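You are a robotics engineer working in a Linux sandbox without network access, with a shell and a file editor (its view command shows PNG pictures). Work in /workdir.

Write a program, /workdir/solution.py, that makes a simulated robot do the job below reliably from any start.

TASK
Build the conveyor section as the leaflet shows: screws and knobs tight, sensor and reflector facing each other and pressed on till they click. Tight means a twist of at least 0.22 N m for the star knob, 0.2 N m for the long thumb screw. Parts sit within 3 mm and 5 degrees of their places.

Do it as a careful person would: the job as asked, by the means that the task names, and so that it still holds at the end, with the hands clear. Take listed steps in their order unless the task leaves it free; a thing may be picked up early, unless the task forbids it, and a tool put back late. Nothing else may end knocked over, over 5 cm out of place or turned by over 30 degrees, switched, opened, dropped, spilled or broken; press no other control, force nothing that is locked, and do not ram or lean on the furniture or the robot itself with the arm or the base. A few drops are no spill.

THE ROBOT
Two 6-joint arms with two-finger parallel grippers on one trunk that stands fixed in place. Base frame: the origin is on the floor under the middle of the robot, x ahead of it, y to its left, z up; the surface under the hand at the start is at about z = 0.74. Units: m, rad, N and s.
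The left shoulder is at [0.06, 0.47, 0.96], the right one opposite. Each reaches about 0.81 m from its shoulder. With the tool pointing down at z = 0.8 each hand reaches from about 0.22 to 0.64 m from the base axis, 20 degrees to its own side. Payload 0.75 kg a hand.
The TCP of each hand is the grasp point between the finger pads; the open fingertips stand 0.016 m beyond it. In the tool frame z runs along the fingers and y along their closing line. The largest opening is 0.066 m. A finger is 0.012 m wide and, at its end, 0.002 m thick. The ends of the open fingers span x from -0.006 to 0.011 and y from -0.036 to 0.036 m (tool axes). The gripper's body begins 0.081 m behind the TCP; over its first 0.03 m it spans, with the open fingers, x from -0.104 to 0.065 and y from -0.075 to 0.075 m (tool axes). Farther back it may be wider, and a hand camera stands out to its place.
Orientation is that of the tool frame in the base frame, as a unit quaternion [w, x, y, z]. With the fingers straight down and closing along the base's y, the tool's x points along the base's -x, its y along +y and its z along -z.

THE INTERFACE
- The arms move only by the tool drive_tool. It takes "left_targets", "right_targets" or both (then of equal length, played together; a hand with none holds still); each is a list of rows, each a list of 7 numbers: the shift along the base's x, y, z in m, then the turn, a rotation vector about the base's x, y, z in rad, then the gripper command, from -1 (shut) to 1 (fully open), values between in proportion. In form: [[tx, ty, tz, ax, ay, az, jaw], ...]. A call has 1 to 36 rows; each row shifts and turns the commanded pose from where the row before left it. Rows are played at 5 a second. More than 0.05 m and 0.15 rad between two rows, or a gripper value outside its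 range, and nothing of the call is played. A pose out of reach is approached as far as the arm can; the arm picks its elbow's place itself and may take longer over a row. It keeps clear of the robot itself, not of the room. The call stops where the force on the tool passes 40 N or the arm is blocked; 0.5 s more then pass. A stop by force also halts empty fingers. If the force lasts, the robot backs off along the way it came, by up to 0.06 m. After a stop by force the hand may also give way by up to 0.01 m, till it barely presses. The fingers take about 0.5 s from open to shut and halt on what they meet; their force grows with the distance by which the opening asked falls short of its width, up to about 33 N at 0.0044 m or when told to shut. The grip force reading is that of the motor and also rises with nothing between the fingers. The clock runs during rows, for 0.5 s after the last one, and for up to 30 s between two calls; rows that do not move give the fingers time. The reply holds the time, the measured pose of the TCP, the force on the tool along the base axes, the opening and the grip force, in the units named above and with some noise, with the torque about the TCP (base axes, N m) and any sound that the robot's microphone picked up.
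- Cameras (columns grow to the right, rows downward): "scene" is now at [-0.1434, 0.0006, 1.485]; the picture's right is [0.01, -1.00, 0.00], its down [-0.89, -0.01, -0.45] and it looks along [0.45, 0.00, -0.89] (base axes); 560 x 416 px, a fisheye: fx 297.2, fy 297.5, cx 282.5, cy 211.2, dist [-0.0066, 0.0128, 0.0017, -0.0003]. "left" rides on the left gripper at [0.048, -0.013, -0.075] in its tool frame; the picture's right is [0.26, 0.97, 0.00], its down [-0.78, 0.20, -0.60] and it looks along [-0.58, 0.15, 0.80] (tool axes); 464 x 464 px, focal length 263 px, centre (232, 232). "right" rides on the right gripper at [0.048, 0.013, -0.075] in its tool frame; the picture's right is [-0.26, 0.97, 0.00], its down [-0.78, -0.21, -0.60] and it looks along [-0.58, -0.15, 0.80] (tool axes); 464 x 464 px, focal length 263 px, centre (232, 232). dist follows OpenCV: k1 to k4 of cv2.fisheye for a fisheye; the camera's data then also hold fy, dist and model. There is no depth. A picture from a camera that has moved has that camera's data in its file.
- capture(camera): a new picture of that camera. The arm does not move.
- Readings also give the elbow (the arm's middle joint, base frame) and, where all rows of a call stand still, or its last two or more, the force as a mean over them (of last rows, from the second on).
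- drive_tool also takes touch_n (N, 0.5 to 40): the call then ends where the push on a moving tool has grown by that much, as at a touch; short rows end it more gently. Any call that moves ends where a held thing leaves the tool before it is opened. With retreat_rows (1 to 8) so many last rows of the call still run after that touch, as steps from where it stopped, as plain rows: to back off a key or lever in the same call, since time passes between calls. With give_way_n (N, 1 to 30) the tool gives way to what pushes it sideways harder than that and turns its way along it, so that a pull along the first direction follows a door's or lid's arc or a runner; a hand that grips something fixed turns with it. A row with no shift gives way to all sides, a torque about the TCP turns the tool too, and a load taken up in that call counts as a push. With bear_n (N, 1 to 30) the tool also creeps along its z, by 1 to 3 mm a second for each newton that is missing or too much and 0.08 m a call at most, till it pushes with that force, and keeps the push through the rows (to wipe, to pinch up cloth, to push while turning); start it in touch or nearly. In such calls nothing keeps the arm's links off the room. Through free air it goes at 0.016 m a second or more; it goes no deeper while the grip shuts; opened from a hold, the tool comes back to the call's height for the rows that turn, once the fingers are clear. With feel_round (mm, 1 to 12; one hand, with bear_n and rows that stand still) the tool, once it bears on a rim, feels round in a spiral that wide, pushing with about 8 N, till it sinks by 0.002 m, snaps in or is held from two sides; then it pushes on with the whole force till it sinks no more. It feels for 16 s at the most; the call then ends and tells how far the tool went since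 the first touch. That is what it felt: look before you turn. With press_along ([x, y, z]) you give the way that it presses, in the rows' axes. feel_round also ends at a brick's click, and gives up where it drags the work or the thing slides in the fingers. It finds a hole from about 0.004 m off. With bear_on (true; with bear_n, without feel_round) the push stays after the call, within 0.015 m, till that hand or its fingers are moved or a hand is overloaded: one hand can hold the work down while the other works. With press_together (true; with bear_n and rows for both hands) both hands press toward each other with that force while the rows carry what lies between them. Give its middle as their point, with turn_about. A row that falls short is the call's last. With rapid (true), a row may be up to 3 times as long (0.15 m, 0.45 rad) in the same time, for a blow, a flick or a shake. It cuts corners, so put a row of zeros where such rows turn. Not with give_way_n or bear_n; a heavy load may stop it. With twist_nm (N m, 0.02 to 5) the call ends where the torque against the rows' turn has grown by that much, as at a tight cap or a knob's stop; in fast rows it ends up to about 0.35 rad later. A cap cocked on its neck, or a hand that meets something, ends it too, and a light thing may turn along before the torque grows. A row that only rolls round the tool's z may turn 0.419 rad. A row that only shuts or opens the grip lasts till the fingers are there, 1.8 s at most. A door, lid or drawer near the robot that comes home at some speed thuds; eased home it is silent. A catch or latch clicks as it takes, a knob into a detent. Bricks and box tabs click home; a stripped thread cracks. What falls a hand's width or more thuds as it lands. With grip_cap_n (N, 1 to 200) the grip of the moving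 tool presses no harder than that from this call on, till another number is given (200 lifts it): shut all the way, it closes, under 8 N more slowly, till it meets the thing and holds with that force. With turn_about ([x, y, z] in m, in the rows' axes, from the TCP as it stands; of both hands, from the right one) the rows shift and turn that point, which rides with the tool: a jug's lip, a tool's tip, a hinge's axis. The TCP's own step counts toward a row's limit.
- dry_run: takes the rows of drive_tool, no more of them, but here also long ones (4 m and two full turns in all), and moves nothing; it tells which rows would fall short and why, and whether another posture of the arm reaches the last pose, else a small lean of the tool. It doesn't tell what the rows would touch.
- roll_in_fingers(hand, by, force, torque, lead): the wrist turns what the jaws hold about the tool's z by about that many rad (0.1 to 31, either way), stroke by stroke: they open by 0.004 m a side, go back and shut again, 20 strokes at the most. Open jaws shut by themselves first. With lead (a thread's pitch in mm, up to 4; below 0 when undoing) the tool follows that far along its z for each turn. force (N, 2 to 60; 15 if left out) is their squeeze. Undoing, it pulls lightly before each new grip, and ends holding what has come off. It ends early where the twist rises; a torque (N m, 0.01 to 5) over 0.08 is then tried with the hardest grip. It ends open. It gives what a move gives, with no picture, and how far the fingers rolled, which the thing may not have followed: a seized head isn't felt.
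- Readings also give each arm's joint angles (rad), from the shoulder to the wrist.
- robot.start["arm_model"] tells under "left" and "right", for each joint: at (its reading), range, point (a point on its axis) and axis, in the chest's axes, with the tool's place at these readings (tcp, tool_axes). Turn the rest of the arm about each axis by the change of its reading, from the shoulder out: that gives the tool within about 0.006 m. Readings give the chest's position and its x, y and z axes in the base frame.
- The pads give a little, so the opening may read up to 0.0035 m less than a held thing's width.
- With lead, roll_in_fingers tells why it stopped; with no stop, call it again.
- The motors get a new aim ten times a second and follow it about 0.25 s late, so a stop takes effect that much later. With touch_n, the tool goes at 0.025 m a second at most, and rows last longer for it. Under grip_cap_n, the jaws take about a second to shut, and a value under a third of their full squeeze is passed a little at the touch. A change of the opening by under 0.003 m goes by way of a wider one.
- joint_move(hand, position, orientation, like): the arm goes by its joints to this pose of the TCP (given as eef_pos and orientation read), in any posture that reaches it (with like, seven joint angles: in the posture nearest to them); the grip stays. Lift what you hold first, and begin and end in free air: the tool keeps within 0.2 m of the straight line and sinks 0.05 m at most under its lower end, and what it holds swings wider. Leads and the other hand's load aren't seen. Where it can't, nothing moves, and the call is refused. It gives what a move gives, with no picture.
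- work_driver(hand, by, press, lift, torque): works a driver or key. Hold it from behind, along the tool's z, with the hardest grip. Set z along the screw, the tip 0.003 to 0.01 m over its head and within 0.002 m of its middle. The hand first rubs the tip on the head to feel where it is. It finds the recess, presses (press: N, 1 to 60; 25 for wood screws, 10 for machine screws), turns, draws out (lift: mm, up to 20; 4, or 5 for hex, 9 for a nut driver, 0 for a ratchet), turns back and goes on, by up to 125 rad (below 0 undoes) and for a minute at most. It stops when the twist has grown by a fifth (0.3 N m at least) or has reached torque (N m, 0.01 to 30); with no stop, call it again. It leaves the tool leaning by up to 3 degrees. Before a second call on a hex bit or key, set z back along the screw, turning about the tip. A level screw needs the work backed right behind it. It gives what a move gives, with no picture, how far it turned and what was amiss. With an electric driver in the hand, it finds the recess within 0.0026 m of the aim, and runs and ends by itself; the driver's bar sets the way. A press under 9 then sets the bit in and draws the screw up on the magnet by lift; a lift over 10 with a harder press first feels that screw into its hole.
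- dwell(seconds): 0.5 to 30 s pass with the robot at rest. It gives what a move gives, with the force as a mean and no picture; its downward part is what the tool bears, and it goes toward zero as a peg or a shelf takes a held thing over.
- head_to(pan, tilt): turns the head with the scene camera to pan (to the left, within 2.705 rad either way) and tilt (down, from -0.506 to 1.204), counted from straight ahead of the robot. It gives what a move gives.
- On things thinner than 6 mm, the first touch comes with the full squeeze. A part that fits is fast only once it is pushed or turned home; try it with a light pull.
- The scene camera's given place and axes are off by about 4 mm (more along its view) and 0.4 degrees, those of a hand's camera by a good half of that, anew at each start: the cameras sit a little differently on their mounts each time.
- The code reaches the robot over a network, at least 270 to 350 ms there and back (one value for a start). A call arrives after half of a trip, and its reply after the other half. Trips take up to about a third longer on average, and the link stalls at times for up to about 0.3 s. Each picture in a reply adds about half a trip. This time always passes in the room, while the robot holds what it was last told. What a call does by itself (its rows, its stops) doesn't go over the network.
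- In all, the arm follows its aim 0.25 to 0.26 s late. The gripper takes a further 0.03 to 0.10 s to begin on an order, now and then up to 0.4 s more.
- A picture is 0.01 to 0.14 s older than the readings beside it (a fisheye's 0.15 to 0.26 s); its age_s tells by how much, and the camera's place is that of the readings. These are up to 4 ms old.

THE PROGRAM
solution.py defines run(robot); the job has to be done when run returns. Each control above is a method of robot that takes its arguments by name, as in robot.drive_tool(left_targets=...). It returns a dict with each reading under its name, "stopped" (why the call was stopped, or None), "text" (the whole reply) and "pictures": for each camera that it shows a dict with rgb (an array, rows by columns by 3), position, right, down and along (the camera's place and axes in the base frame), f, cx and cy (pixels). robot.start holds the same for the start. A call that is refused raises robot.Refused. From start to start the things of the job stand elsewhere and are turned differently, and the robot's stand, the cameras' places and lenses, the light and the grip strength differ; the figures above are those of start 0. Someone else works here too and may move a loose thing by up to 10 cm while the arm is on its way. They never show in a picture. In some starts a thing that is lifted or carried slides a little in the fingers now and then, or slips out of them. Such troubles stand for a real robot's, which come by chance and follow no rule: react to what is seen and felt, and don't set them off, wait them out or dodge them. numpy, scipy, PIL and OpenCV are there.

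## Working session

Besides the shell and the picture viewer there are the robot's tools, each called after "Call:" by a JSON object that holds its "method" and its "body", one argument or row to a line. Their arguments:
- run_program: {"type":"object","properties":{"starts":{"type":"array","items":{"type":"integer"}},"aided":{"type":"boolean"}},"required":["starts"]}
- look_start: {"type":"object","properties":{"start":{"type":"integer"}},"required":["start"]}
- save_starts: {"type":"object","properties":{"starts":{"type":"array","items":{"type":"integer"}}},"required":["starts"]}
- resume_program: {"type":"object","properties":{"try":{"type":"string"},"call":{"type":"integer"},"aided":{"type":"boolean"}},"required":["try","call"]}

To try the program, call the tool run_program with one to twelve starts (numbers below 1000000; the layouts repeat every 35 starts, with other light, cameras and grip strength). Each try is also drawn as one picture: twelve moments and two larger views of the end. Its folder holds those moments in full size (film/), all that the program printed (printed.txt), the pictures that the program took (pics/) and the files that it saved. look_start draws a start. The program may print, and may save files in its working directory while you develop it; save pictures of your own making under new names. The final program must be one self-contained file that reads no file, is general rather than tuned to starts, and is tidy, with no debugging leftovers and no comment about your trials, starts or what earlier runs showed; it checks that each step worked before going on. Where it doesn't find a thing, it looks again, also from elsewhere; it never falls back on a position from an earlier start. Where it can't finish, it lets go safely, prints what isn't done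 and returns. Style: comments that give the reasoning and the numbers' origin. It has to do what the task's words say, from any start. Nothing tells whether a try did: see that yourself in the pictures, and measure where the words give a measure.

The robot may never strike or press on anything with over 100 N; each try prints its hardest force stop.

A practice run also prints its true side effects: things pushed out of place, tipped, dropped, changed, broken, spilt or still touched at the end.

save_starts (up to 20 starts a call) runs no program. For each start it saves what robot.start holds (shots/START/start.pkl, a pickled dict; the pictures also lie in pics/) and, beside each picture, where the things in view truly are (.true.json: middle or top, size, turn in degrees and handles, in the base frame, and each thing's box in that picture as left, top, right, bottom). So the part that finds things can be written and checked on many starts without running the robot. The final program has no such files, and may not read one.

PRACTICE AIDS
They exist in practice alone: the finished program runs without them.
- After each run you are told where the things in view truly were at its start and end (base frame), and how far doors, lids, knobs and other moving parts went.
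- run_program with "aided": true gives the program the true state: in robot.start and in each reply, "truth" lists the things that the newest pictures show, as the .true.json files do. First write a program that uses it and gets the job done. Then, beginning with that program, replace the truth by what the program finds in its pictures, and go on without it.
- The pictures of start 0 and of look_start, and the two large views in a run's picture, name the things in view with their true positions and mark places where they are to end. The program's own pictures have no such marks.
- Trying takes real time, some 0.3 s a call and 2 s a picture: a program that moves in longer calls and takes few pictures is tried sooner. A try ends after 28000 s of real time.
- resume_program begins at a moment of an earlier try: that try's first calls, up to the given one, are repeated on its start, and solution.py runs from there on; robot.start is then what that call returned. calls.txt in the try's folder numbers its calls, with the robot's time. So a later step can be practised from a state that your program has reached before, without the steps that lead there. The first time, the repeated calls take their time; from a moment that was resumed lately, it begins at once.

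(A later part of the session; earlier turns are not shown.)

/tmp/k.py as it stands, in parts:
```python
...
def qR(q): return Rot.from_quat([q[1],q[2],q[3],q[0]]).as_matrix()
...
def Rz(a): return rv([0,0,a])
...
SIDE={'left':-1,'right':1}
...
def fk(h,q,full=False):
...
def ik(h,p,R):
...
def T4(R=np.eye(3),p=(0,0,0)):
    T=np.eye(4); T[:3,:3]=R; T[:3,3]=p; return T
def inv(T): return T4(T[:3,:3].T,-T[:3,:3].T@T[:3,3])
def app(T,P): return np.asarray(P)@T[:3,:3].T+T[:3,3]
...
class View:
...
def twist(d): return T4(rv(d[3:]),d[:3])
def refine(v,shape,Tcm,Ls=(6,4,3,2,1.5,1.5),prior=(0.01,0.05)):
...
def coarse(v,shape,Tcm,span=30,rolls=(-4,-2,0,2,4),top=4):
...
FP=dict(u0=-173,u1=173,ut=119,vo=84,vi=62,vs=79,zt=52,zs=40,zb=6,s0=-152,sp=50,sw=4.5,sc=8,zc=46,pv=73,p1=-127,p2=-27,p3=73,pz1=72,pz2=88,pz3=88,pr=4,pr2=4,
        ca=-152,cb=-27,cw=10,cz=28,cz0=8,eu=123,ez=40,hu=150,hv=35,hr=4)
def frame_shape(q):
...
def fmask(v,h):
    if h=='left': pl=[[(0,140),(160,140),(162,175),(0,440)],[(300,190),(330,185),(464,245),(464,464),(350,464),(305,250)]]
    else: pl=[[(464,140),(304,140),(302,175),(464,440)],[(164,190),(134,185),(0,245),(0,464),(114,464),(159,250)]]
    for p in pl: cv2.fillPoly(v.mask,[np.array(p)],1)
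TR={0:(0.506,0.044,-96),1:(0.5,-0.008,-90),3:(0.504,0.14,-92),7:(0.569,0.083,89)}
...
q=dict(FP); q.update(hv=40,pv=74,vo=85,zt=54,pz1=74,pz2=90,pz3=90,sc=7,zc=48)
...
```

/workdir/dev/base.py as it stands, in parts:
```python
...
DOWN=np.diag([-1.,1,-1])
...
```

View /workdir/dev/m.png

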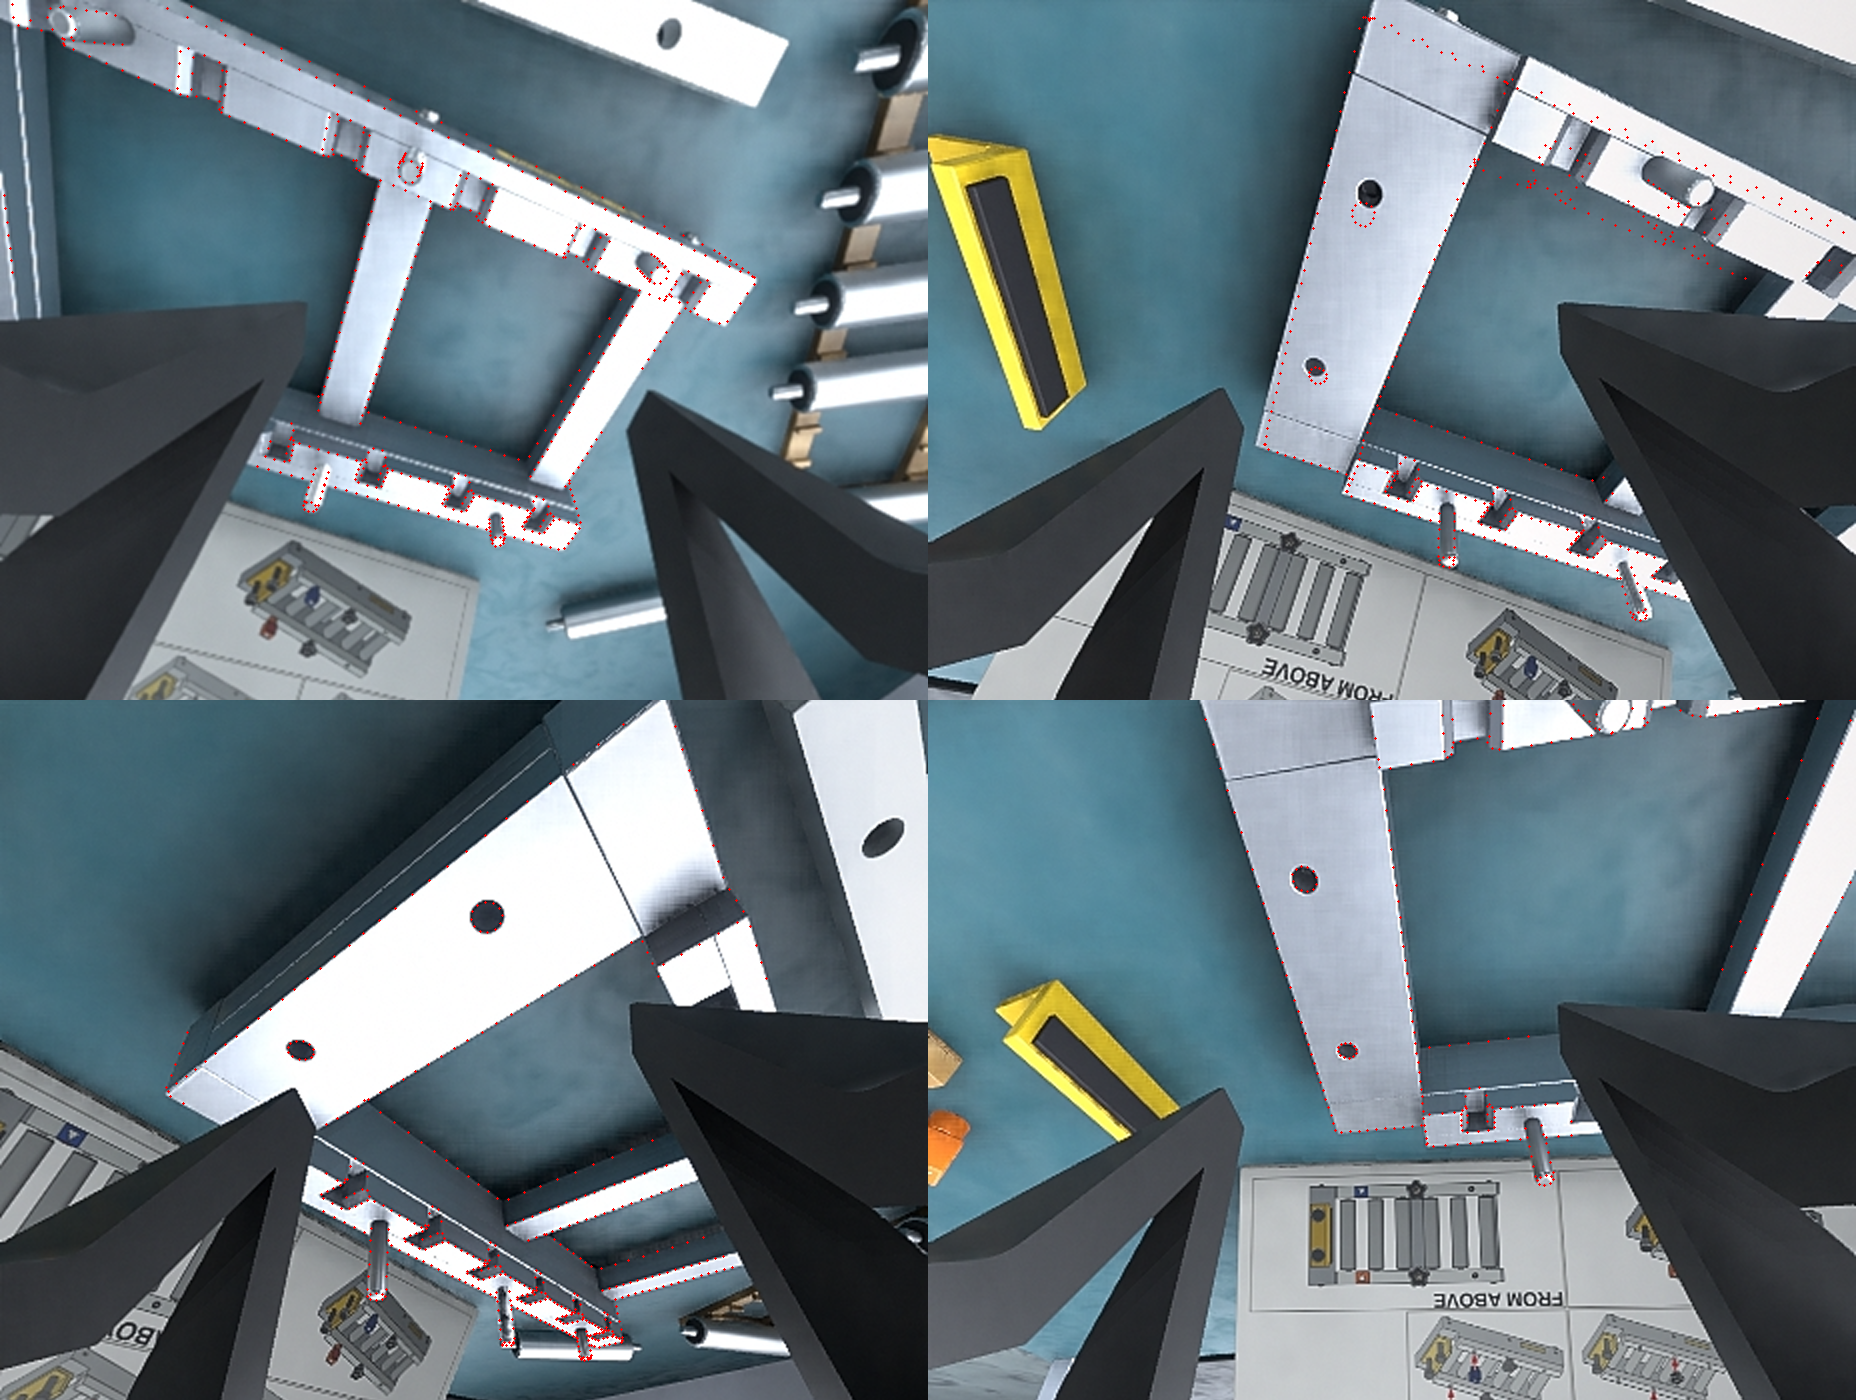

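```bash
cd /workdir; cat > dev/f3.py <<'E'
FP.update(ut=127,vo=88,vi=65.8,vs=80,zt=56,zs=41.3,zb=7.5,s0=-148,sp=50,sw=4.7,sc=7.5,zc=52,pv=77,p1=-123,p2=-23,p3=77,pz1=76.5,pz2=88,pz3=90.2,pr=3.75,pr2=3.6,ca=-155,cb=-23,cw=12,cz=25.5,cz0=9,eu=127,ez=42,hu=157,hv=36,hr=4)
S=frame_shape(FP); out=[]
for s in TR:
    log=pickle.load(open(f'runs/007_start{s}/log.pkl','rb')); t=TR[s]; Tw=T4(Rz(np.radians(t[2])),[t[0],t[1],0.74])
    for rd,cp in log[1:]:
        h=list(cp['pictures'])[0]; v=View(cp['pictures'][h]); fmask(v,h); T0=inv(v.T)@Tw
        res=[refine(v,S,T,Ls=(8,6,4,3,2,1.5,1.5)) for T in coarse(v,S,T0,top=6)]; T,sc,n=max(res,key=lambda r:r[1])
        T,sc,n=refine(v,S,T,Ls=(3,2,1.5,1.5),prior=(0.05,0.3))
        Tt=T4(qR(rd[h+'_orientation']),rd[h+'_eef_pos']); M=inv(Tt)@v.T
        E=Tw@inv(T)@inv(M); q=np.array(rd[h+'_joint angles']); q2=ik(h,E[:3,3],E[:3,:3])
        out.append(dict(s=s,h=h,q=q,Tt=Tt,M=M,Tcm=T,Tw=Tw,sc=sc,F=rd[h+'_wrist_force'],Tq=rd[h+'_ft_torque']))
        if s in (0,3): print(s,h[0],'%.2f'%sc,'dp',np.round((E[:3,3]-Tt[:3,3])*1000,1),'dR(tool)',np.round(np.degrees(Rot.from_matrix(Tt[:3,:3].T@E[:3,:3]).as_rotvec()),1),'dq',None if q2 is None else np.round(np.degrees(q2-q)[[0,1,3,4,5,6]],1),np.round(q[[0,1,3,4,5,6]],1))
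for h in SIDE: print(np.mean([o['M'] for o in out if o['h']==h],0))
print(np.round([o['sc'] for o in out],2))
pickle.dump(out,open('dev/f3.pkl','wb'))
E
cat dev/base.py dev/kin.py dev/vis0.py dev/f1.py dev/f3.py > /tmp/k.py; time python3 /tmp/k.py
```

```text
0 l 0.74 dp [ 1.7 -0.1 -0.6] dR(tool) [-0.3  0.7 -0.3] dq [-0.   1.5 -2.7 -0.3  1.8  0.4] [ 0.7  0.8  0.7 -0.   1.5  0.1]
0 l 0.76 dp [ 2.  -0.7 -0.7] dR(tool) [-0.6  0.7 -0.4] dq [ 0.1  1.3 -2.4 -0.5  1.7  1. ] [0.6 0.7 0.9 0.3 1.3 0.3]
0 l 0.73 dp [ 0.8  1.  -1.8] dR(tool) [-0.4  0.4 -0.1] dq [ 0.   0.4 -0.2 -0.5  0.2  0.4] [ 1.   0.5  1.4 -0.2  1.   0. ]
0 l 0.73 dp [ 0.8  0.3 -0.8] dR(tool) [-0.5  0.7 -0.5] dq [ 0.1  0.6 -1.  -0.6  0.9  0.5] [ 0.9  0.7  0.8 -0.2  1.7 -0.1]
0 l 0.80 dp [ 3.4  0.2 -0.4] dR(tool) [-0.6 -0.2 -0.1] dq [-0.1  0.8 -1.4 -0.5  1.1  0.4] [ 0.7  0.6  1.3 -0.1  0.9  1.3]
0 l 0.76 dp [ 3.3 -0.2 -0.4] dR(tool) [-0.5 -0.4 -0.3] dq [-0.   1.  -1.7 -0.6  1.   0.3] [ 0.9  0.7  0.9 -0.3  1.4  1.2]
0 l 0.69 dp [ 0.6  1.7 -1.7] dR(tool) [-0.4  0.6 -0. ] dq [ 0.1  0.1  0.2 -0.8  0.1  0.7] [ 1.1  0.3  1.7 -0.3  1.  -0.2]
0 l 0.73 dp [ 1.   0.7 -1.2] dR(tool) [-0.5  0.3 -0.2] dq [ 0.1  0.4 -0.4 -0.4  0.4  0.3] [ 1.   0.5  1.2 -0.2  1.2  0.2]
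0 l 0.78 dp [ 2.8  0.5 -0.9] dR(tool) [-0.6 -0.4 -0.3] dq [-0.1  1.  -1.8 -0.6  1.2  0.4] [0.8 0.8 0.8 0.  1.4 1.2]
0 r 0.83 dp [-0.5  3.1  0.5] dR(tool) [ 3.7  0.4 -0.3] dq [ 1.6  0.9 -1.2 -4.   0.5  1.7] [ 1.   0.7  0.9 -0.1  1.5 -0.1]
0 r 0.81 dp [-2.3  3.6  1.4] dR(tool) [ 2.3  1.9 -1.8] dq [ 1.5  0.5 -0.5 -4.2  0.4  1.9] [ 1.   0.8  1.  -0.2  1.  -0.7]
0 r 0.81 dp [-3.2  5.2  1.1] dR(tool) [ 2.  -2.  -2.1] dq [ 1.7  0.6 -0.7 -4.3  0.6  2. ] [ 1.   0.7  1.2 -0.3  0.9  0.8]
0 r 0.82 dp [-0.6  1.  -1.7] dR(tool) [ 1.9  3.3 -0.5] dq [ 1.6  0.2 -0.2 -4.  -0.2  2. ] [ 0.8  0.6  1.   0.2  1.4 -1.1]
0 r 0.85 dp [-1.3  2.5  0.4] dR(tool) [ 3.5  0.1 -1. ] dq [ 1.7  0.3 -0.3 -4.1  0.2  2.1] [ 0.8  0.6  1.1 -0.   1.2 -0. ]
0 r 0.80 dp [-2.1  4.   1.1] dR(tool) [ 1.6 -2.6 -1.2] dq [ 1.5  0.6 -0.9 -3.9  0.7  1.9] [ 0.9  0.7  1.  -0.1  1.2  1. ]
0 r 0.80 dp [-3.6  5.   0.7] dR(tool) [ 2.1 -1.4 -2.2] dq [ 1.7  0.5 -0.7 -4.2  0.7  2.1] [ 1.   0.5  1.3 -0.2  0.9  0.6]
0 r 0.82 dp [-2.5  3.3 -0.7] dR(tool) [ 3.2  0.3 -1.3] dq [ 1.6  0.6 -0.8 -4.3  0.4  2. ] [ 1.   0.7  0.8 -0.   1.2 -0.1]
0 r 0.83 dp [-1.3  1.4 -4.6] dR(tool) [3.3 1.8 0.4] dq [ 1.4  0.   0.  -3.9 -0.3  1.7] [ 0.7  0.9  0.6  0.4  1.6 -0.5]
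3 l 0.70 dp [-1.9 -3.6 -1.7] dR(tool) [-2.3 -1.4 -0.4] dq [ 1.2 -1.4  2.8 -1.9 -3.7  1.9] [ 0.8  0.6  1.1  0.   1.4 -0.4]
3 l 0.69 dp [-2.  -3.8 -3.9] dR(tool) [-1.8 -2.6 -1.5] dq [ 1.2 -2.9  5.6 -2.  -5.1  1.9] [0.6 0.8 0.7 0.  1.9 0.1]
3 l 0.69 dp [-0.9 -3.7 -1. ] dR(tool) [ 0.8 -2.6 -0.1] dq [ 1.4 -1.1  2.  -2.  -3.2  2.4] [0.5 0.2 1.7 0.1 1.1 0.9]
3 l 0.70 dp [-2.  -3.1 -0.8] dR(tool) [-1.9 -0.8  0.4] dq [ 1.1 -0.7  1.6 -1.7 -2.9  1.6] [ 0.7  0.4  1.6  0.3  0.8 -0.6]
3 l 0.71 dp [-2.  -6.8  0.8] dR(tool) [-2.2 -2.1 -0.4] dq [ 1.2 -1.   2.2 -2.2 -3.   2.7] [ 0.8  0.6  1.2 -0.4  1.3 -0.2]
3 l 0.65 dp [-2.5 -6.2  0.2] dR(tool) [ 1.  -2.4  0. ] dq [ 1.6 -0.6  1.3 -2.2 -2.5  2.6] [ 0.9  0.2  1.7 -0.2  1.1  1. ]
3 l 0.74 dp [-1.  -7.2 -0.1] dR(tool) [ 1.1 -2.3 -0.4] dq [ 1.2 -0.9  2.  -1.9 -3.   2.4] [ 0.7  0.8  0.9 -0.2  1.4  1.2]
3 l 0.65 dp [-1.8 -2.6  0.1] dR(tool) [ 0.5 -2.   0.5] dq [ 1.3 -0.7  1.3 -2.3 -2.8  2.5] [0.5 0.1 2.  0.4 0.6 0.7]
3 l 0.71 dp [-0.3 -3.4  0.2] dR(tool) [-2.2 -0.5  0.1] dq [ 1.3 -0.6  1.  -2.2 -2.3  2.4] [ 0.7  0.   1.9  0.1  1.  -0.7]
3 r 0.66 dp [-1.1  2.7  1.7] dR(tool) [ 0.9 -0.1  1.1] dq [ 0.4 -0.  -0.1 -1.1 -0.5  2.4] [ 1.1  0.6  1.2 -0.2  0.9 -0.6]
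3 r 0.63 dp [-1.6  1.5  0.6] dR(tool) [ 0.7 -1.2  1.5] dq [ 0.5 -1.4  2.9 -1.  -2.5  2.3] [ 1.   0.9  0.6 -0.1  1.4  0.1]
3 r 0.64 dp [-0.9  0.7 -0.6] dR(tool) [ 0.9 -1.2  1.6] dq [ 0.4 -1.6  3.2 -0.8 -3.   1.8] [ 0.8  0.8  0.8  0.2  1.4 -0.1]
3 r 0.58 dp [-2.3  2.  -0.9] dR(tool) [ 0.5 -1.1  1. ] dq [ 0.6 -0.4  1.3 -1.7 -1.7  2.7] [ 1.2  0.7  1.  -0.2  1.   0.3]
3 r 0.63 dp [-3.4 -0.   1.7] dR(tool) [ 0.3 -1.2  1.1] dq [ 0.5 -1.1  1.9 -1.  -1.9  2.4] [ 0.8  0.6  1.2 -0.   0.9  0.2]
3 r 0.63 dp [-1.7  2.9  2.5] dR(tool) [ 1.  -0.2  1.3] dq [ 0.6  0.  -0.3 -1.1 -0.3  2.4] [ 1.   0.6  1.  -0.2  1.1 -0.5]
3 r 0.60 dp [-1.5  1.1  1.4] dR(tool) [ 0.7 -0.8  1.3] dq [ 0.4 -0.7  1.1 -1.1 -1.2  2.2] [1.  0.8 0.8 0.1 1.2 0.1]
3 r 0.67 dp [ 0.6 -0.8  0.8] dR(tool) [ 0.6 -0.8  1.5] dq [ 0.1 -1.4  2.6 -0.3 -2.2  1.5] [ 0.8  0.9  0.7  0.2  1.3 -0.3]
3 r 0.61 dp [-0.8  3.   1.1] dR(tool) [ 1.  -0.5  1.3] dq [ 0.5  0.   0.1 -1.  -0.7  2.2] [ 1.1  0.7  1.  -0.3  1.2 -0.3]
[[ 0.2561 -0.7758 -0.5766  0.0477]
 [ 0.9666  0.2055  0.1529 -0.0125]
 [-0.0001 -0.5965  0.8026 -0.0755]
 [ 0.      0.      0.      1.    ]]
[[-0.2558 -0.7757 -0.5769  0.048 ]
 [ 0.9667 -0.2054 -0.1525  0.0124]
 [-0.0002 -0.5967  0.8024 -0.0754]
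 [ 0.      0.      0.      1.    ]]
[0.74 0.76 0.73 0.73 0.8  0.76 0.69 0.73 0.78 0.83 0.81 0.81 0.82 0.85 0.8  0.8  0.82 0.83 0.53 0.53 0.56 0.59 0.55 0.59 0.6  0.55 0.58 0.62 0.63 0.62 0.6
 0.59 0.62 0.6  0.62 0.59 0.7  0.69 0.69 0.7  0.71 0.65 0.74 0.65 0.71 0.66 0.63 0.64 0.58 0.63 0.63 0.6  0.67 0.61 0.75 0.75 0.73 0.8  0.77 0.69 0.78 0.77
 0.74 0.84 0.81 0.81 0.82 0.79 0.76 0.8  0.82 0.81]
real	0m33.369s
user	0m32.117s
sys	0m0.809s
```

```bash
cd /workdir; cat > dev/f4.py <<'E'
from scipy.optimize import least_squares
out=pickle.load(open('dev/f3.pkl','rb'))
IX=[0,1,3,4,5,6]
def grav(h,q):
    p,R,P,A=fk(h,q,True)
    # rough masses: upper arm, forearm, wrist, hand
    pts=[(1,0.79,P[1]+(P[2]-P[1])*0.7),(2,0.74,P[2]+(P[3]-P[2])*0.55),(4,0.12,P[4]+R[:,2]*0.04),(5,0.6,P[4]+R[:,2]*0.11)]
    tau=np.zeros(6)
    for j in range(6):
        for k,m,c in pts:
            if k>=j or (k==2 and j==3 and 0): tau[j]+=A[j]@np.cross(c-P[j],[0,0,-9.81*m])
    return tau
for o in out: o['g']=grav(o['h'],o['q']); o['qq']=ik(o['h'],o['Tt'][:3,3],o['Tt'][:3,:3]); o['qq']=o['q']
keys=sorted({(o['s'],o['h']) for o in out}); ss=sorted({o['s'] for o in out})
def res(x,mode,show=False):
    r=[];E=[]
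    for o in out:
        k=keys.index((o['s'],o['h'])); a=x[k*12:k*12+12]; f=x[96+3*ss.index(o['s']):][:3]; g=x[108:]
        q=o['q'].copy(); q[IX]+=a[:6]
        if mode: q[IX]+=g[:6]*o['g']
        p,R=fk(o['h'],q); C=T4(R,p)@o['M']@twist(a[6:])
        Tw=o['Tw']@T4(Rz(f[2]),[f[0],f[1],0])
        Cm=Tw@inv(o['Tcm']); c=np.array([0,0,0.15])
        e=np.r_[(app(Cm,c)-app(C,c))*1000,np.degrees(Rot.from_matrix(Cm[:3,:3]@C[:3,:3].T).as_rotvec())]
        E.append(e); r+=list(e/[0.6,0.6,0.6,0.15,0.15,0.15])
    for k in range(8): r+=list(x[k*12:k*12+12]/np.r_[[0.04]*6,[0.0015]*3,[0.003]*3])
    r+=list(x[96:108]/np.tile([0.0003,0.0003,0.005],4))+list(x[108:]/0.02)
    return np.array(E) if show else np.array(r)
for mode in (0,1):
    sol=least_squares(res,np.zeros(114),args=(mode,),loss='soft_l1',max_nfev=8); x=sol.x
    E=res(x,mode,True); print('mode',mode,'rms',np.sqrt((E**2).mean(0)),'max',np.abs(E).max(0),'g',np.degrees(x[108:]))
    for k,kk in enumerate(keys): print(kk,np.round(np.degrees(x[k*12:k*12+6]),2),np.round(x[k*12+6:k*12+9]*1000,1),np.round(np.degrees(x[k*12+9:k*12+12]),2))
print(np.round(E[:18],1)); print(np.round([o['g'] for o in out[:4]],2))
E
cat dev/base.py dev/kin.py dev/vis0.py dev/f4.py > /tmp/k.py; time python3 /tmp/k.py
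```

```text
mode 0 rms [2.4436 1.4375 1.9551 1.2559 0.8613 0.4371] max [8.2974 4.4079 7.9439 3.8708 3.0506 1.3751] g [0. 0. 0. 0. 0. 0.]
(0, 'left') [-0.19  0.11 -0.03 -0.41  0.21  0.25] [-2.9 -0.3 -0.2] [ 0.08  0.23 -0.03]
(0, 'right') [ 0.46  0.22 -0.16 -1.4  -0.33 -0.08] [ 2.   0.1 -0.7] [-0.07 -0.67 -0.58]
(1, 'left') [-0.38 -0.15  0.06  0.69  0.31  1.16] [-0.7 -1.2 -0.6] [ 0.04  0.49 -0.81]
(1, 'right') [-0.11  0.25 -0.01 -1.53  0.08 -0.04] [3.4 0.5 2.8] [-0.22 -0.64 -0.5 ]
(3, 'left') [ 0.36 -0.04 -0.39 -0.63 -0.89  0.46] [-0.6 -3.1  1.5] [-0.38  0.46 -0.11]
(3, 'right') [-0.09  0.04 -0.19 -0.13 -0.52  0.65] [ 0.3 -0.8  0.3] [-0.38 -0.58  0.18]
(7, 'left') [ 0.52  0.11  0.19 -1.35  0.52 -1.13] [-0.5  1.4 -1.8] [ 0.17 -0.23  1.  ]
(7, 'right') [-0.33  0.28 -0.06 -1.46 -0.04 -0.32] [6.8 1.8 5.3] [-0.23 -0.19 -0.52]
mode 1 rms [1.7646 1.6068 2.2237 1.5017 1.1589 0.6871] max [ 8.5183  5.1655 10.5529  3.9178  3.6637  1.6109] g [-0.      0.0374 -0.0919 -0.1279  0.0015  0.    ]
(0, 'left') [-0.38  0.01  0.03 -0.44  0.26  0.15] [-5.1  0.5  0.5] [0.08 0.17 0.03]
(0, 'right') [ 0.35  0.08 -0.11 -0.98 -0.2  -0.08] [ 2.1 -0.9 -2.4] [-0.05 -0.42 -0.41]
(1, 'left') [-0.54 -0.25  0.16  0.63  0.41  0.87] [-0.9 -1.3 -2.1] [ 0.09  0.28 -0.66]
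(1, 'right') [-0.2   0.35  0.24 -1.18  0.18 -0.1 ] [3.1 2.6 2.6] [-0.16 -0.37 -0.38]
(3, 'left') [ 0.41 -0.1  -0.24 -0.41 -0.56  0.34] [ 0.4 -2.   0.8] [-0.27  0.35 -0.09]
(3, 'right') [-0.08 -0.08 -0.16 -0.06 -0.42  0.53] [ 0.1 -1.4 -0.9] [-0.39 -0.47  0.16]
(7, 'left') [ 0.33  0.01  0.2  -0.99  0.4  -0.81] [ 0.7  1.5 -1.2] [ 0.08 -0.13  0.72]
(7, 'right') [-0.4   0.17 -0.11 -1.14 -0.12 -0.23] [ 5.3 -0.5  3. ] [-0.21 -0.16 -0.38]
[[-0.4  0.   0.9 -0.1  0.3  0. ]
 [-2.3 -0.6 -0.6  0.1  0.4  0.1]
 [-0.5  1.1 -0.9 -0.1  0.1 -0.1]
 [-0.1  0.4  2.2  0.  -0.   0.1]
 [-3.7 -1.5  0.1  0.  -0.1  0.1]
 [-3.6 -0.9  0.7 -0.  -0.3  0.1]
 [ 0.4  1.3  0.2  0.1 -0.1 -0.1]
 [-1.3  0.8 -0.2 -0.1  0.1 -0.2]
 [-4.2  0.1  0.6  0.1 -0.1  0. ]
 [ 2.3  0.3 -0.4 -1.3 -1.7 -0.4]
 [-0.2  2.   0.4 -1.5 -1.4 -0. ]
 [-0.4  1.3  2.  -0.9 -1.9  0.6]
 [ 0.8  0.3 -3.2 -2.2 -1.2 -0.4]
 [ 1.  -0.5  0.  -1.5 -1.5 -0.1]
 [ 0.3 -2.1  1.5 -1.1 -1.8 -0.2]
 [-0.9  0.8  1.4 -0.9 -1.5  0.4]
 [ 0.3  0.6 -0.3 -1.3 -1.4 -0.4]
 [ 1.4 -1.2 -4.8 -2.2 -0.9 -0.7]]
[[ 0.    8.42  3.43  0.03  0.12 -0.  ]
 [ 0.    8.08  3.47 -0.19  0.15  0.  ]
 [ 0.    7.1   3.39  0.12  0.18  0.  ]
 [ 0.    7.92  3.3   0.14 -0.01 -0.  ]]
real	0m12.156s
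user	0m13.133s
sys	0m0.086s
```

```bash
cd /workdir; python3 - <<'E'
s=open('dev/f4.py').read()
s=s.replace("sol=least_squares(res,np.zeros(114),args=(mode,),loss='soft_l1',max_nfev=8); x=sol.x","""x=np.zeros(114)
    for it in range(4):
        r=res(x,mode); J=np.stack([(res(x+1e-6*e,mode)-r)/1e-6 for e in np.eye(114)],1); x=x-np.linalg.lstsq(J,r,rcond=None)[0]""")
s=s.replace("print(np.round(E[:18],1)); print(np.round([o['g'] for o in out[:4]],2))","print(np.round(E[:18],1))")
open('dev/f4.py','w').write(s)
E
cat dev/base.py dev/kin.py dev/vis0.py dev/f4.py > /tmp/k.py; time python3 /tmp/k.py
```

```text
mode 0 rms [0.7068 0.7558 0.8793 0.1516 0.1891 0.1221] max [2.1835 2.1162 2.9318 0.4762 0.9808 0.3982] g [ 0.  0.  0.  0.  0. -0.]
(0, 'left') [-0.03  0.43 -0.43 -0.7   0.5   1.09] [-2.4  0.5 -0.5] [ 0.07 -0.05 -0.01]
(0, 'right') [ 1.32  0.51 -0.32 -3.62 -0.14  0.93] [ 0.5  1.  -1.9] [ 0.01 -0.19 -0.14]
(1, 'left') [ 0.02  0.46 -0.96  0.22  1.04  3.59] [ 0.3 -1.  -1.5] [-0.12 -0.12 -0.12]
(1, 'right') [ 1.7   1.21 -1.64 -5.46  1.71  2.41] [-0.5 -1.1  1.9] [-0.01 -0.1  -0.05]
(3, 'left') [ 1.08 -0.46  0.88 -1.86 -2.4   2.17] [ 0.1 -2.1 -0.2] [-0.12  0.04  0.02]
(3, 'right') [ 0.27  0.25 -0.05 -0.74 -1.02  1.73] [-1.   0.3 -3. ] [-0.11 -0.04 -0.01]
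(7, 'left') [ 0.87  0.92 -1.37 -2.71  2.22 -2.92] [ 0.7  1.7 -2.1] [0.39 0.09 0.08]
(7, 'right') [ 0.88  1.79 -2.61 -3.62  1.79  2.01] [3.4 2.5 0.7] [ 0.14 -0.05 -0.07]
mode 1 rms [0.6979 0.7418 0.845  0.144  0.1944 0.1214] max [2.0512 1.9585 2.5485 0.4222 0.9921 0.3941] g [ 0.     -0.0283  0.0279 -0.2599  0.2276  0.    ]
(0, 'left') [-0.04  0.71 -0.59 -0.68  0.47  1.08] [-2.3  0.6 -0.8] [ 0.06 -0.05 -0.01]
(0, 'right') [ 1.32  0.77 -0.44 -3.65 -0.2   0.96] [ 0.5  1.  -2. ] [ 0.03 -0.18 -0.13]
(1, 'left') [ 0.01  0.76 -1.14  0.2   1.02  3.61] [ 0.3 -0.9 -1.8] [-0.11 -0.13 -0.12]
(1, 'right') [ 1.69  1.48 -1.79 -5.46  1.67  2.39] [-0.6 -0.9  1.7] [-0.01 -0.1  -0.05]
(3, 'left') [ 1.05 -0.17  0.69 -1.83 -2.42  2.11] [ 0.1 -2.  -0.5] [-0.13  0.04  0.02]
(3, 'right') [ 0.27  0.55 -0.22 -0.76 -1.06  1.76] [-1.1  0.4 -3.2] [-0.11 -0.03  0.  ]
(7, 'left') [ 0.86  1.19 -1.53 -2.72  2.2  -2.92] [ 0.6  1.7 -2.3] [0.39 0.07 0.06]
(7, 'right') [ 0.87  2.07 -2.74 -3.6   1.71  1.99] [3.4 2.6 0.5] [ 0.14 -0.06 -0.08]
[[ 1.  -0.1  0.3 -0.1  0.2 -0. ]
 [-0.  -0.4  0.3  0.   0.1  0.1]
 [ 0.4  0.3 -1.1 -0.  -0.  -0. ]
 [ 0.2 -0.1  0.8  0.1  0.1  0. ]
 [-0.1 -0.3  0.7  0.  -0.1  0.1]
 [-0.2 -0.3  0.1  0.1 -0.   0. ]
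 [-0.2  0.4 -0.2  0.  -0.2 -0. ]
 [-0.  -0.4 -0.6  0.   0.1 -0.2]
 [-0.2  0.2 -0.   0.  -0.  -0. ]
 [-0.4  0.3 -0.9 -0.   0.   0.1]
 [ 0.6 -0.7 -0.5 -0.2  0.1 -0.1]
 [-0.1 -0.2 -0.6 -0.1 -0.2  0. ]
 [ 0.3  0.7  0.7 -0.  -0.1 -0.1]
 [-0.4  0.3  0.3  0.  -0.1  0. ]
 [ 0.1 -0.4 -0.1  0.   0.  -0.1]
 [-0.3 -0.2  0.5  0.1  0.  -0. ]
 [-0.3  0.5  0.2 -0.  -0.1  0. ]
 [ 0.4 -0.1  0.5 -0.1 -0.1 -0. ]]
real	0m11.169s
user	0m11.531s
sys	0m0.083s
```

```bash
cd /workdir; cat > dev/e5.py <<'E'
class C:
    def __init__(s,robot):
        s.r=robot; s.last=robot.start; s.jaw={'left':1.,'right':1.}; s.log=[]
        s.cmd={h:(np.array(s.last[h+'_eef_pos']),qR(s.last[h+'_orientation'])) for h in SIDE}
    def move(s,h,p,R,jaw=None,step=0.04,rstep=0.13,tail=2,**kw):
        p0,R0=s.cmd[h]
        if jaw is not None: s.jaw[h]=jaw
        d=np.array(p)-p0; w=Rot.from_matrix(R@R0.T).as_rotvec()
        n=max(1,int(np.ceil(max(np.linalg.norm(d)/step,np.linalg.norm(w)/rstep))))
        rows=[[*(d/n),*(w/n),s.jaw[h]]]*n+[[0]*6+[s.jaw[h]]]*tail
        for i in range(0,len(rows),36):
            s.last=s.r.drive_tool(**{h+'_targets':[list(map(float,r)) for r in rows[i:i+36]]},**kw)
            if s.last['stopped']: print('STOP',s.last['stopped']); break
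        s.cmd[h]=(np.array(p,float),R); s.log.append((h,s.cmd[h],{k:v for k,v in s.last.items() if k!='truth'}))
def frp(robot): return [t for t in robot.capture(camera='scene')['truth'] if t['name']=='conveyor frame'][0]
def run(robot):
    b=C(robot); rng=np.random.default_rng(int(robot.start['left_eef_pos'][0]*1e4))
    fr=[t for t in robot.start['truth'] if t['name']=='conveyor frame'][0]
    if abs(fr['centre'][1]+0.11)<0.002:   # start 16: drag test
        b.move('left',[0.3,0.4,1.05],DOWN); robot.head_to(pan=0,tilt=0.85)
        a=np.radians(fr['yaw']); u=np.array([np.cos(a),np.sin(a),0]); c=np.array(fr['centre'])*[1,1,0]
        R=Rz(a+np.pi/2)@DOWN; p=c+u*0.15+[0,0,0.772]
        b.move('right',p+[0,0,0.1],R); robot.capture(camera='right'); b.move('right',p,R,step=0.015); robot.capture(camera='right')
        b.move('right',p,R,jaw=-1,tail=3); print(b.last['right_gripper_width'])
        for i in range(1,9):
            b.move('right',p+[0,0.02*i,0.0],R,step=0.005); print(b.last['right_eef_pos'],b.last['right_wrist_force'],frp(robot)['centre'])
        b.move('right',b.last['right_eef_pos'],R); b.move('right',b.last['right_eef_pos'],R,jaw=1,tail=3); b.move('right',[0.4,-0.3,1.0],R)
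    else:
        for h in SIDE:
            b.move(h,[0.35,-0.40*SIDE[h],0.92],DOWN)
        for h in SIDE:
            for j in (1,0.6,0.2,-0.2,-0.6,-1):
                b.move(h,*b.cmd[h],jaw=j,tail=4); b.log.append((h,'pic',robot.capture(camera=h)['pictures'][h],b.last[h+'_gripper_width']))
        for h in SIDE:
            for p in ([0.35,-0.35*SIDE[h],0.88],[0.45,-0.08*SIDE[h],0.9]):
                q0=ik(h,p,DOWN); b.move(h,p,DOWN); q=q0.copy()
                for i in range(14):
                    q=q+rng.normal(size=7)*np.array([1,1,0,1,1,1,1])*rng.choice([0.004,0.01,0.025])-0.2*(q-q0)
                    b.move(h,*fk(h,q),tail=3)
            b.move(h,[0.35,-0.40*SIDE[h],0.92],DOWN)
    pickle.dump(b.log,open('log.pkl','wb'))
E
cat dev/base.py dev/kin.py dev/e5.py > solution.py
```

```text
(no output)
```

Call:
{"method": "run_program", "body": {
  "starts": [0,3,16],
  "aided": true
}}

```text
start 0: the program ran to its end; ended at 142 s after 88 calls; force stops 0; side effects: none; picture: runs/008_start0/film.png
truly, at the start (base frame, m): conveyor frame middle [0.506, 0.044, 0.785], turned -96.0 degrees; short steel roller middle [0.325, 0.304, 0.762], turned -67.0 degrees; short steel roller middle [0.371, 0.324, 0.762], turned -67.0 degrees; short steel roller middle [0.417, 0.344, 0.762], turned -67.0 degrees; short steel roller middle [0.462, 0.364, 0.762], turned -67.0 degrees; short steel roller middle [0.694, 0.317, 0.754], turned 123.0 degrees; short steel roller middle [0.554, 0.404, 0.762], turned -67.0 degrees; guide rail middle [0.298, 0.031, 0.751], turned 94.0 degrees; guide rail middle [0.368, 0.058, 0.751], turned -90.0 degrees; end stop middle [0.541, -0.259, 0.762], turned -83.0 degrees; star knob middle [0.361,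 -0.209, 0.752], turned -5.0 degrees; star knob middle [0.422, -0.508, 0.752], turned 144.0 degrees; long thumb screw middle [0.29, -0.29, 0.749], turned 13.0 degrees; long thumb screw middle [0.351, -0.382, 0.749], turned -19.0 degrees; light sensor middle [0.294, -0.438, 0.76], turned -78.0 degrees; reflector middle [0.553, -0.386, 0.76], turned 31.0 degrees
truly, at the end (base frame, m): conveyor frame middle [0.506, 0.044, 0.785], turned -96.0 degrees; short steel roller middle [0.325, 0.304, 0.762], turned -67.0 degrees; short steel roller middle [0.371, 0.324, 0.762], turned -67.0 degrees; short steel roller middle [0.417, 0.344, 0.762], turned -67.0 degrees; short steel roller middle [0.462, 0.364, 0.762], turned -67.0 degrees; short steel roller middle [0.694, 0.317, 0.754], turned 123.0 degrees; short steel roller middle [0.554, 0.404, 0.762], turned -67.0 degrees; guide rail middle [0.298, 0.031, 0.751], turned 94.0 degrees; guide rail middle [0.368, 0.058, 0.751], turned -90.0 degrees; end stop middle [0.541, -0.259, 0.762], turned -83.0 degrees; star knob middle [0.361, -0.209, 0.752], turned -5.0 degrees; star knob middle [0.422, -0.508, 0.752], turned 144.0 degrees; long thumb screw middle [0.29, -0.29, 0.749], turned 13.0 degrees; long thumb screw middle [0.351, -0.382, 0.749], turned -19.0 degrees; light sensor middle [0.294, -0.438, 0.76], turned -78.0 degrees; reflector middle [0.553, -0.386, 0.76], turned 31.0 degrees

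start 3: the program ran to its end; ended at 144 s after 88 calls; force stops 0; side effects: none; picture: runs/008_start3/film.png
truly, at the start (base frame, m): conveyor frame middle [0.504, 0.14, 0.785], turned -92.0 degrees; short steel roller middle [0.37, 0.48, 0.762], turned -104.0 degrees; short steel roller middle [0.418, 0.468, 0.762], turned -104.0 degrees; short steel roller middle [0.467, 0.455, 0.762], turned -104.0 degrees; short steel roller middle [0.515, 0.443, 0.762], turned -104.0 degrees; short steel roller middle [0.564, 0.431, 0.762], turned -104.0 degrees; short steel roller middle [0.612, 0.418, 0.762], turned -104.0 degrees; guide rail middle [0.291, 0.254, 0.751], turned -91.0 degrees; guide rail middle [0.341, 0.065, 0.751], turned -87.0 degrees; end stop middle [0.562, -0.238, 0.762], turned 6.0 degrees; star knob middle [0.372, -0.178, 0.752], turned -98.0 degrees; star knob middle [0.499, -0.336, 0.752], turned -4.0 degrees; long thumb screw middle [0.308, -0.246, 0.75], turned -104.0 degrees; long thumb screw middle [0.442, -0.156, 0.749], turned -142.0 degrees; light sensor middle [0.281, -0.028, 0.76], turned -180.0 degrees; reflector middle [0.322, -0.349, 0.76], turned -122.0 degrees
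truly, at the end (base frame, m): conveyor frame middle [0.504, 0.14, 0.785], turned -92.0 degrees; short steel roller middle [0.37, 0.48, 0.762], turned -104.0 degrees; short steel roller middle [0.418, 0.468, 0.762], turned -104.0 degrees; short steel roller middle [0.467, 0.455, 0.762], turned -104.0 degrees; short steel roller middle [0.515, 0.443, 0.762], turned -104.0 degrees; short steel roller middle [0.564, 0.431, 0.762], turned -104.0 degrees; short steel roller middle [0.612, 0.418, 0.762], turned -104.0 degrees; guide rail middle [0.291, 0.254, 0.751], turned -91.0 degrees; guide rail middle [0.341, 0.065, 0.751], turned -87.0 degrees; end stop middle [0.562, -0.238, 0.762], turned 6.0 degrees; star knob middle [0.372, -0.178, 0.752], turned -98.0 degrees; star knob middle [0.499, -0.336, 0.752], turned -4.0 degrees; long thumb screw middle [0.308, -0.246, 0.75], turned -104.0 degrees; long thumb screw middle [0.442, -0.156, 0.749], turned -142.0 degrees; light sensor middle [0.281, -0.028, 0.76], turned -180.0 degrees; reflector middle [0.322, -0.349, 0.76], turned -122.0 degrees

start 16: the program ran to its end; ended at 39 s after 26 calls; force stops 0; side effects: none; picture: runs/008_start16/film.png
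truly, at the start (base frame, m): conveyor frame middle [0.543, -0.11, 0.785], turned -88.0 degrees; short steel roller middle [0.418, 0.301, 0.762], turned -107.0 degrees; short steel roller middle [0.466, 0.287, 0.762], turned -107.0 degrees; short steel roller middle [0.514, 0.272, 0.762], turned -107.0 degrees; short steel roller middle [0.562, 0.258, 0.762], turned -107.0 degrees; short steel roller middle [0.61, 0.243, 0.762], turned -107.0 degrees; short steel roller middle [0.657, 0.229, 0.762], turned -107.0 degrees; guide rail middle [0.308, -0.035, 0.751], turned -90.0 degrees; guide rail middle [0.387, -0.083, 0.751], turned -84.0 degrees; end stop middle [0.423, -0.349, 0.762], turned -65.0 degrees; star knob middle [0.271, -0.322, 0.752], turned 129.0 degrees; star knob middle [0.327, -0.438, 0.752], turned -128.0 degrees; long thumb screw middle [0.275, -0.237, 0.749], turned 8.0 degrees; long thumb screw middle [0.571, -0.431, 0.749], turned 90.0 degrees; light sensor middle [0.317, -0.561, 0.76], turned 114.0 degrees; reflector middle [0.588, -0.315, 0.76], turned 11.0 degrees
truly, at the end (base frame, m): conveyor frame middle [0.562, -0.054, 0.785], turned -85.0 degrees; short steel roller middle [0.418, 0.301, 0.762], turned -107.0 degrees; short steel roller middle [0.466, 0.287, 0.762], turned -107.0 degrees; short steel roller middle [0.514, 0.272, 0.762], turned -107.0 degrees; short steel roller middle [0.562, 0.258, 0.762], turned -107.0 degrees; short steel roller middle [0.61, 0.243, 0.762], turned -107.0 degrees; short steel roller middle [0.657, 0.229, 0.762], turned -107.0 degrees; guide rail middle [0.308, -0.035, 0.751], turned -90.0 degrees; guide rail middle [0.387, -0.083, 0.751], turned -84.0 degrees; end stop middle [0.423, -0.349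, 0.762], turned -65.0 degrees; star knob middle [0.271, -0.322, 0.752], turned 129.0 degrees; star knob middle [0.327, -0.438, 0.752], turned -128.0 degrees; long thumb screw middle [0.275, -0.237, 0.749], turned 8.0 degrees; long thumb screw middle [0.571, -0.431, 0.749], turned 90.0 degrees; light sensor middle [0.317, -0.561, 0.76], turned 114.0 degrees; reflector middle [0.588, -0.315, 0.76], turned 11.0 degrees
0.0469
[0.5465, -0.2608, 0.7728] [-14.3, -12.3, 10.6] [0.543, -0.11, 0.785]
[0.5488, -0.2611, 0.7712] [-21.9, -19.6, 12.3] [0.543, -0.11, 0.785]
[0.5568, -0.2575, 0.768] [-19.0, -23.6, 10.1] [0.546, -0.107, 0.785]
[0.5656, -0.2472, 0.7671] [-16.9, -24.5, 8.2] [0.551, -0.097, 0.785]
[0.5734, -0.2336, 0.7664] [-10.1, -24.2, 5.6] [0.555, -0.083, 0.785]
[0.5793, -0.2166, 0.7659] [-9.1, -23.6, 4.4] [0.559, -0.067, 0.785]
STOP stopped in row 6 (right hand): the arm was blocked; the commanded pose is now the measured one
[0.5836, -0.2023, 0.7652] [9.6, 6.2, 2.4] [0.562, -0.052, 0.785]
[0.584, -0.2019, 0.7649] [-16.9, -12.7, 2.7] [0.562, -0.052, 0.785]
STOP stopped in row 5 (right hand): the arm was blocked; the commanded pose is now the measured one
```

```bash
cd /workdir; cat > dev/f5.py <<'E'
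import matplotlib; matplotlib.use('Agg')
import matplotlib.pyplot as plt
IX=[0,1,3,4,5,6]
fig,ax=plt.subplots(2,6,figsize=(18,7))
for s,col in ((0,'rb'),(3,'gk')):
    log=[l for l in pickle.load(open(f'runs/008_start{s}/log.pkl','rb')) if len(l)==3]
    for h,c in zip(SIDE,col):
        L=[l for l in log if l[0]==h]; D=[];TA=[];Q=[]
        for _,cmd,rd in L:
            q=np.array(rd[h+'_joint angles']); qc=ik(h,*cmd); p,R,P,A=fk(h,q,True)
            qm=ik(h,rd[h+'_eef_pos'],qR(rd[h+'_orientation']))
            tau=np.array([A[j]@(np.cross(p-P[j],rd[h+'_wrist_force'])+rd[h+'_ft_torque']) for j in range(6)])
            D.append((qc-q)[IX]); TA.append(-tau); Q.append(q[IX])
        D=np.array(D);TA=np.array(TA);Q=np.array(Q); dq=np.diff(Q,axis=0)
        for j in range(6):
            ax[0,j].plot(D[:,j]*1000,TA[:,j],c+'.'); ax[1,j].plot(dq[:,j].clip(-.05,.05)*1000,D[1:,j]*1000,c+'.')
        print(s,h,[np.round(np.polyfit(D[:,j],TA[:,j],1),2) for j in range(6)])
plt.tight_layout(); plt.savefig('dev/m.png',dpi=85)
E
cat dev/base.py dev/kin.py dev/f5.py > /tmp/k.py; time python3 /tmp/k.py
```

```text
Traceback (most recent call last):
  File "/tmp/k.py", line 52, in <module>
    import matplotlib; matplotlib.use('Agg')
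    ^^^^^^^^^^^^^^^^^
ModuleNotFoundError: No module named 'matplotlib'

real	0m0.335s
user	0m0.448s
sys	0m0.052s
```

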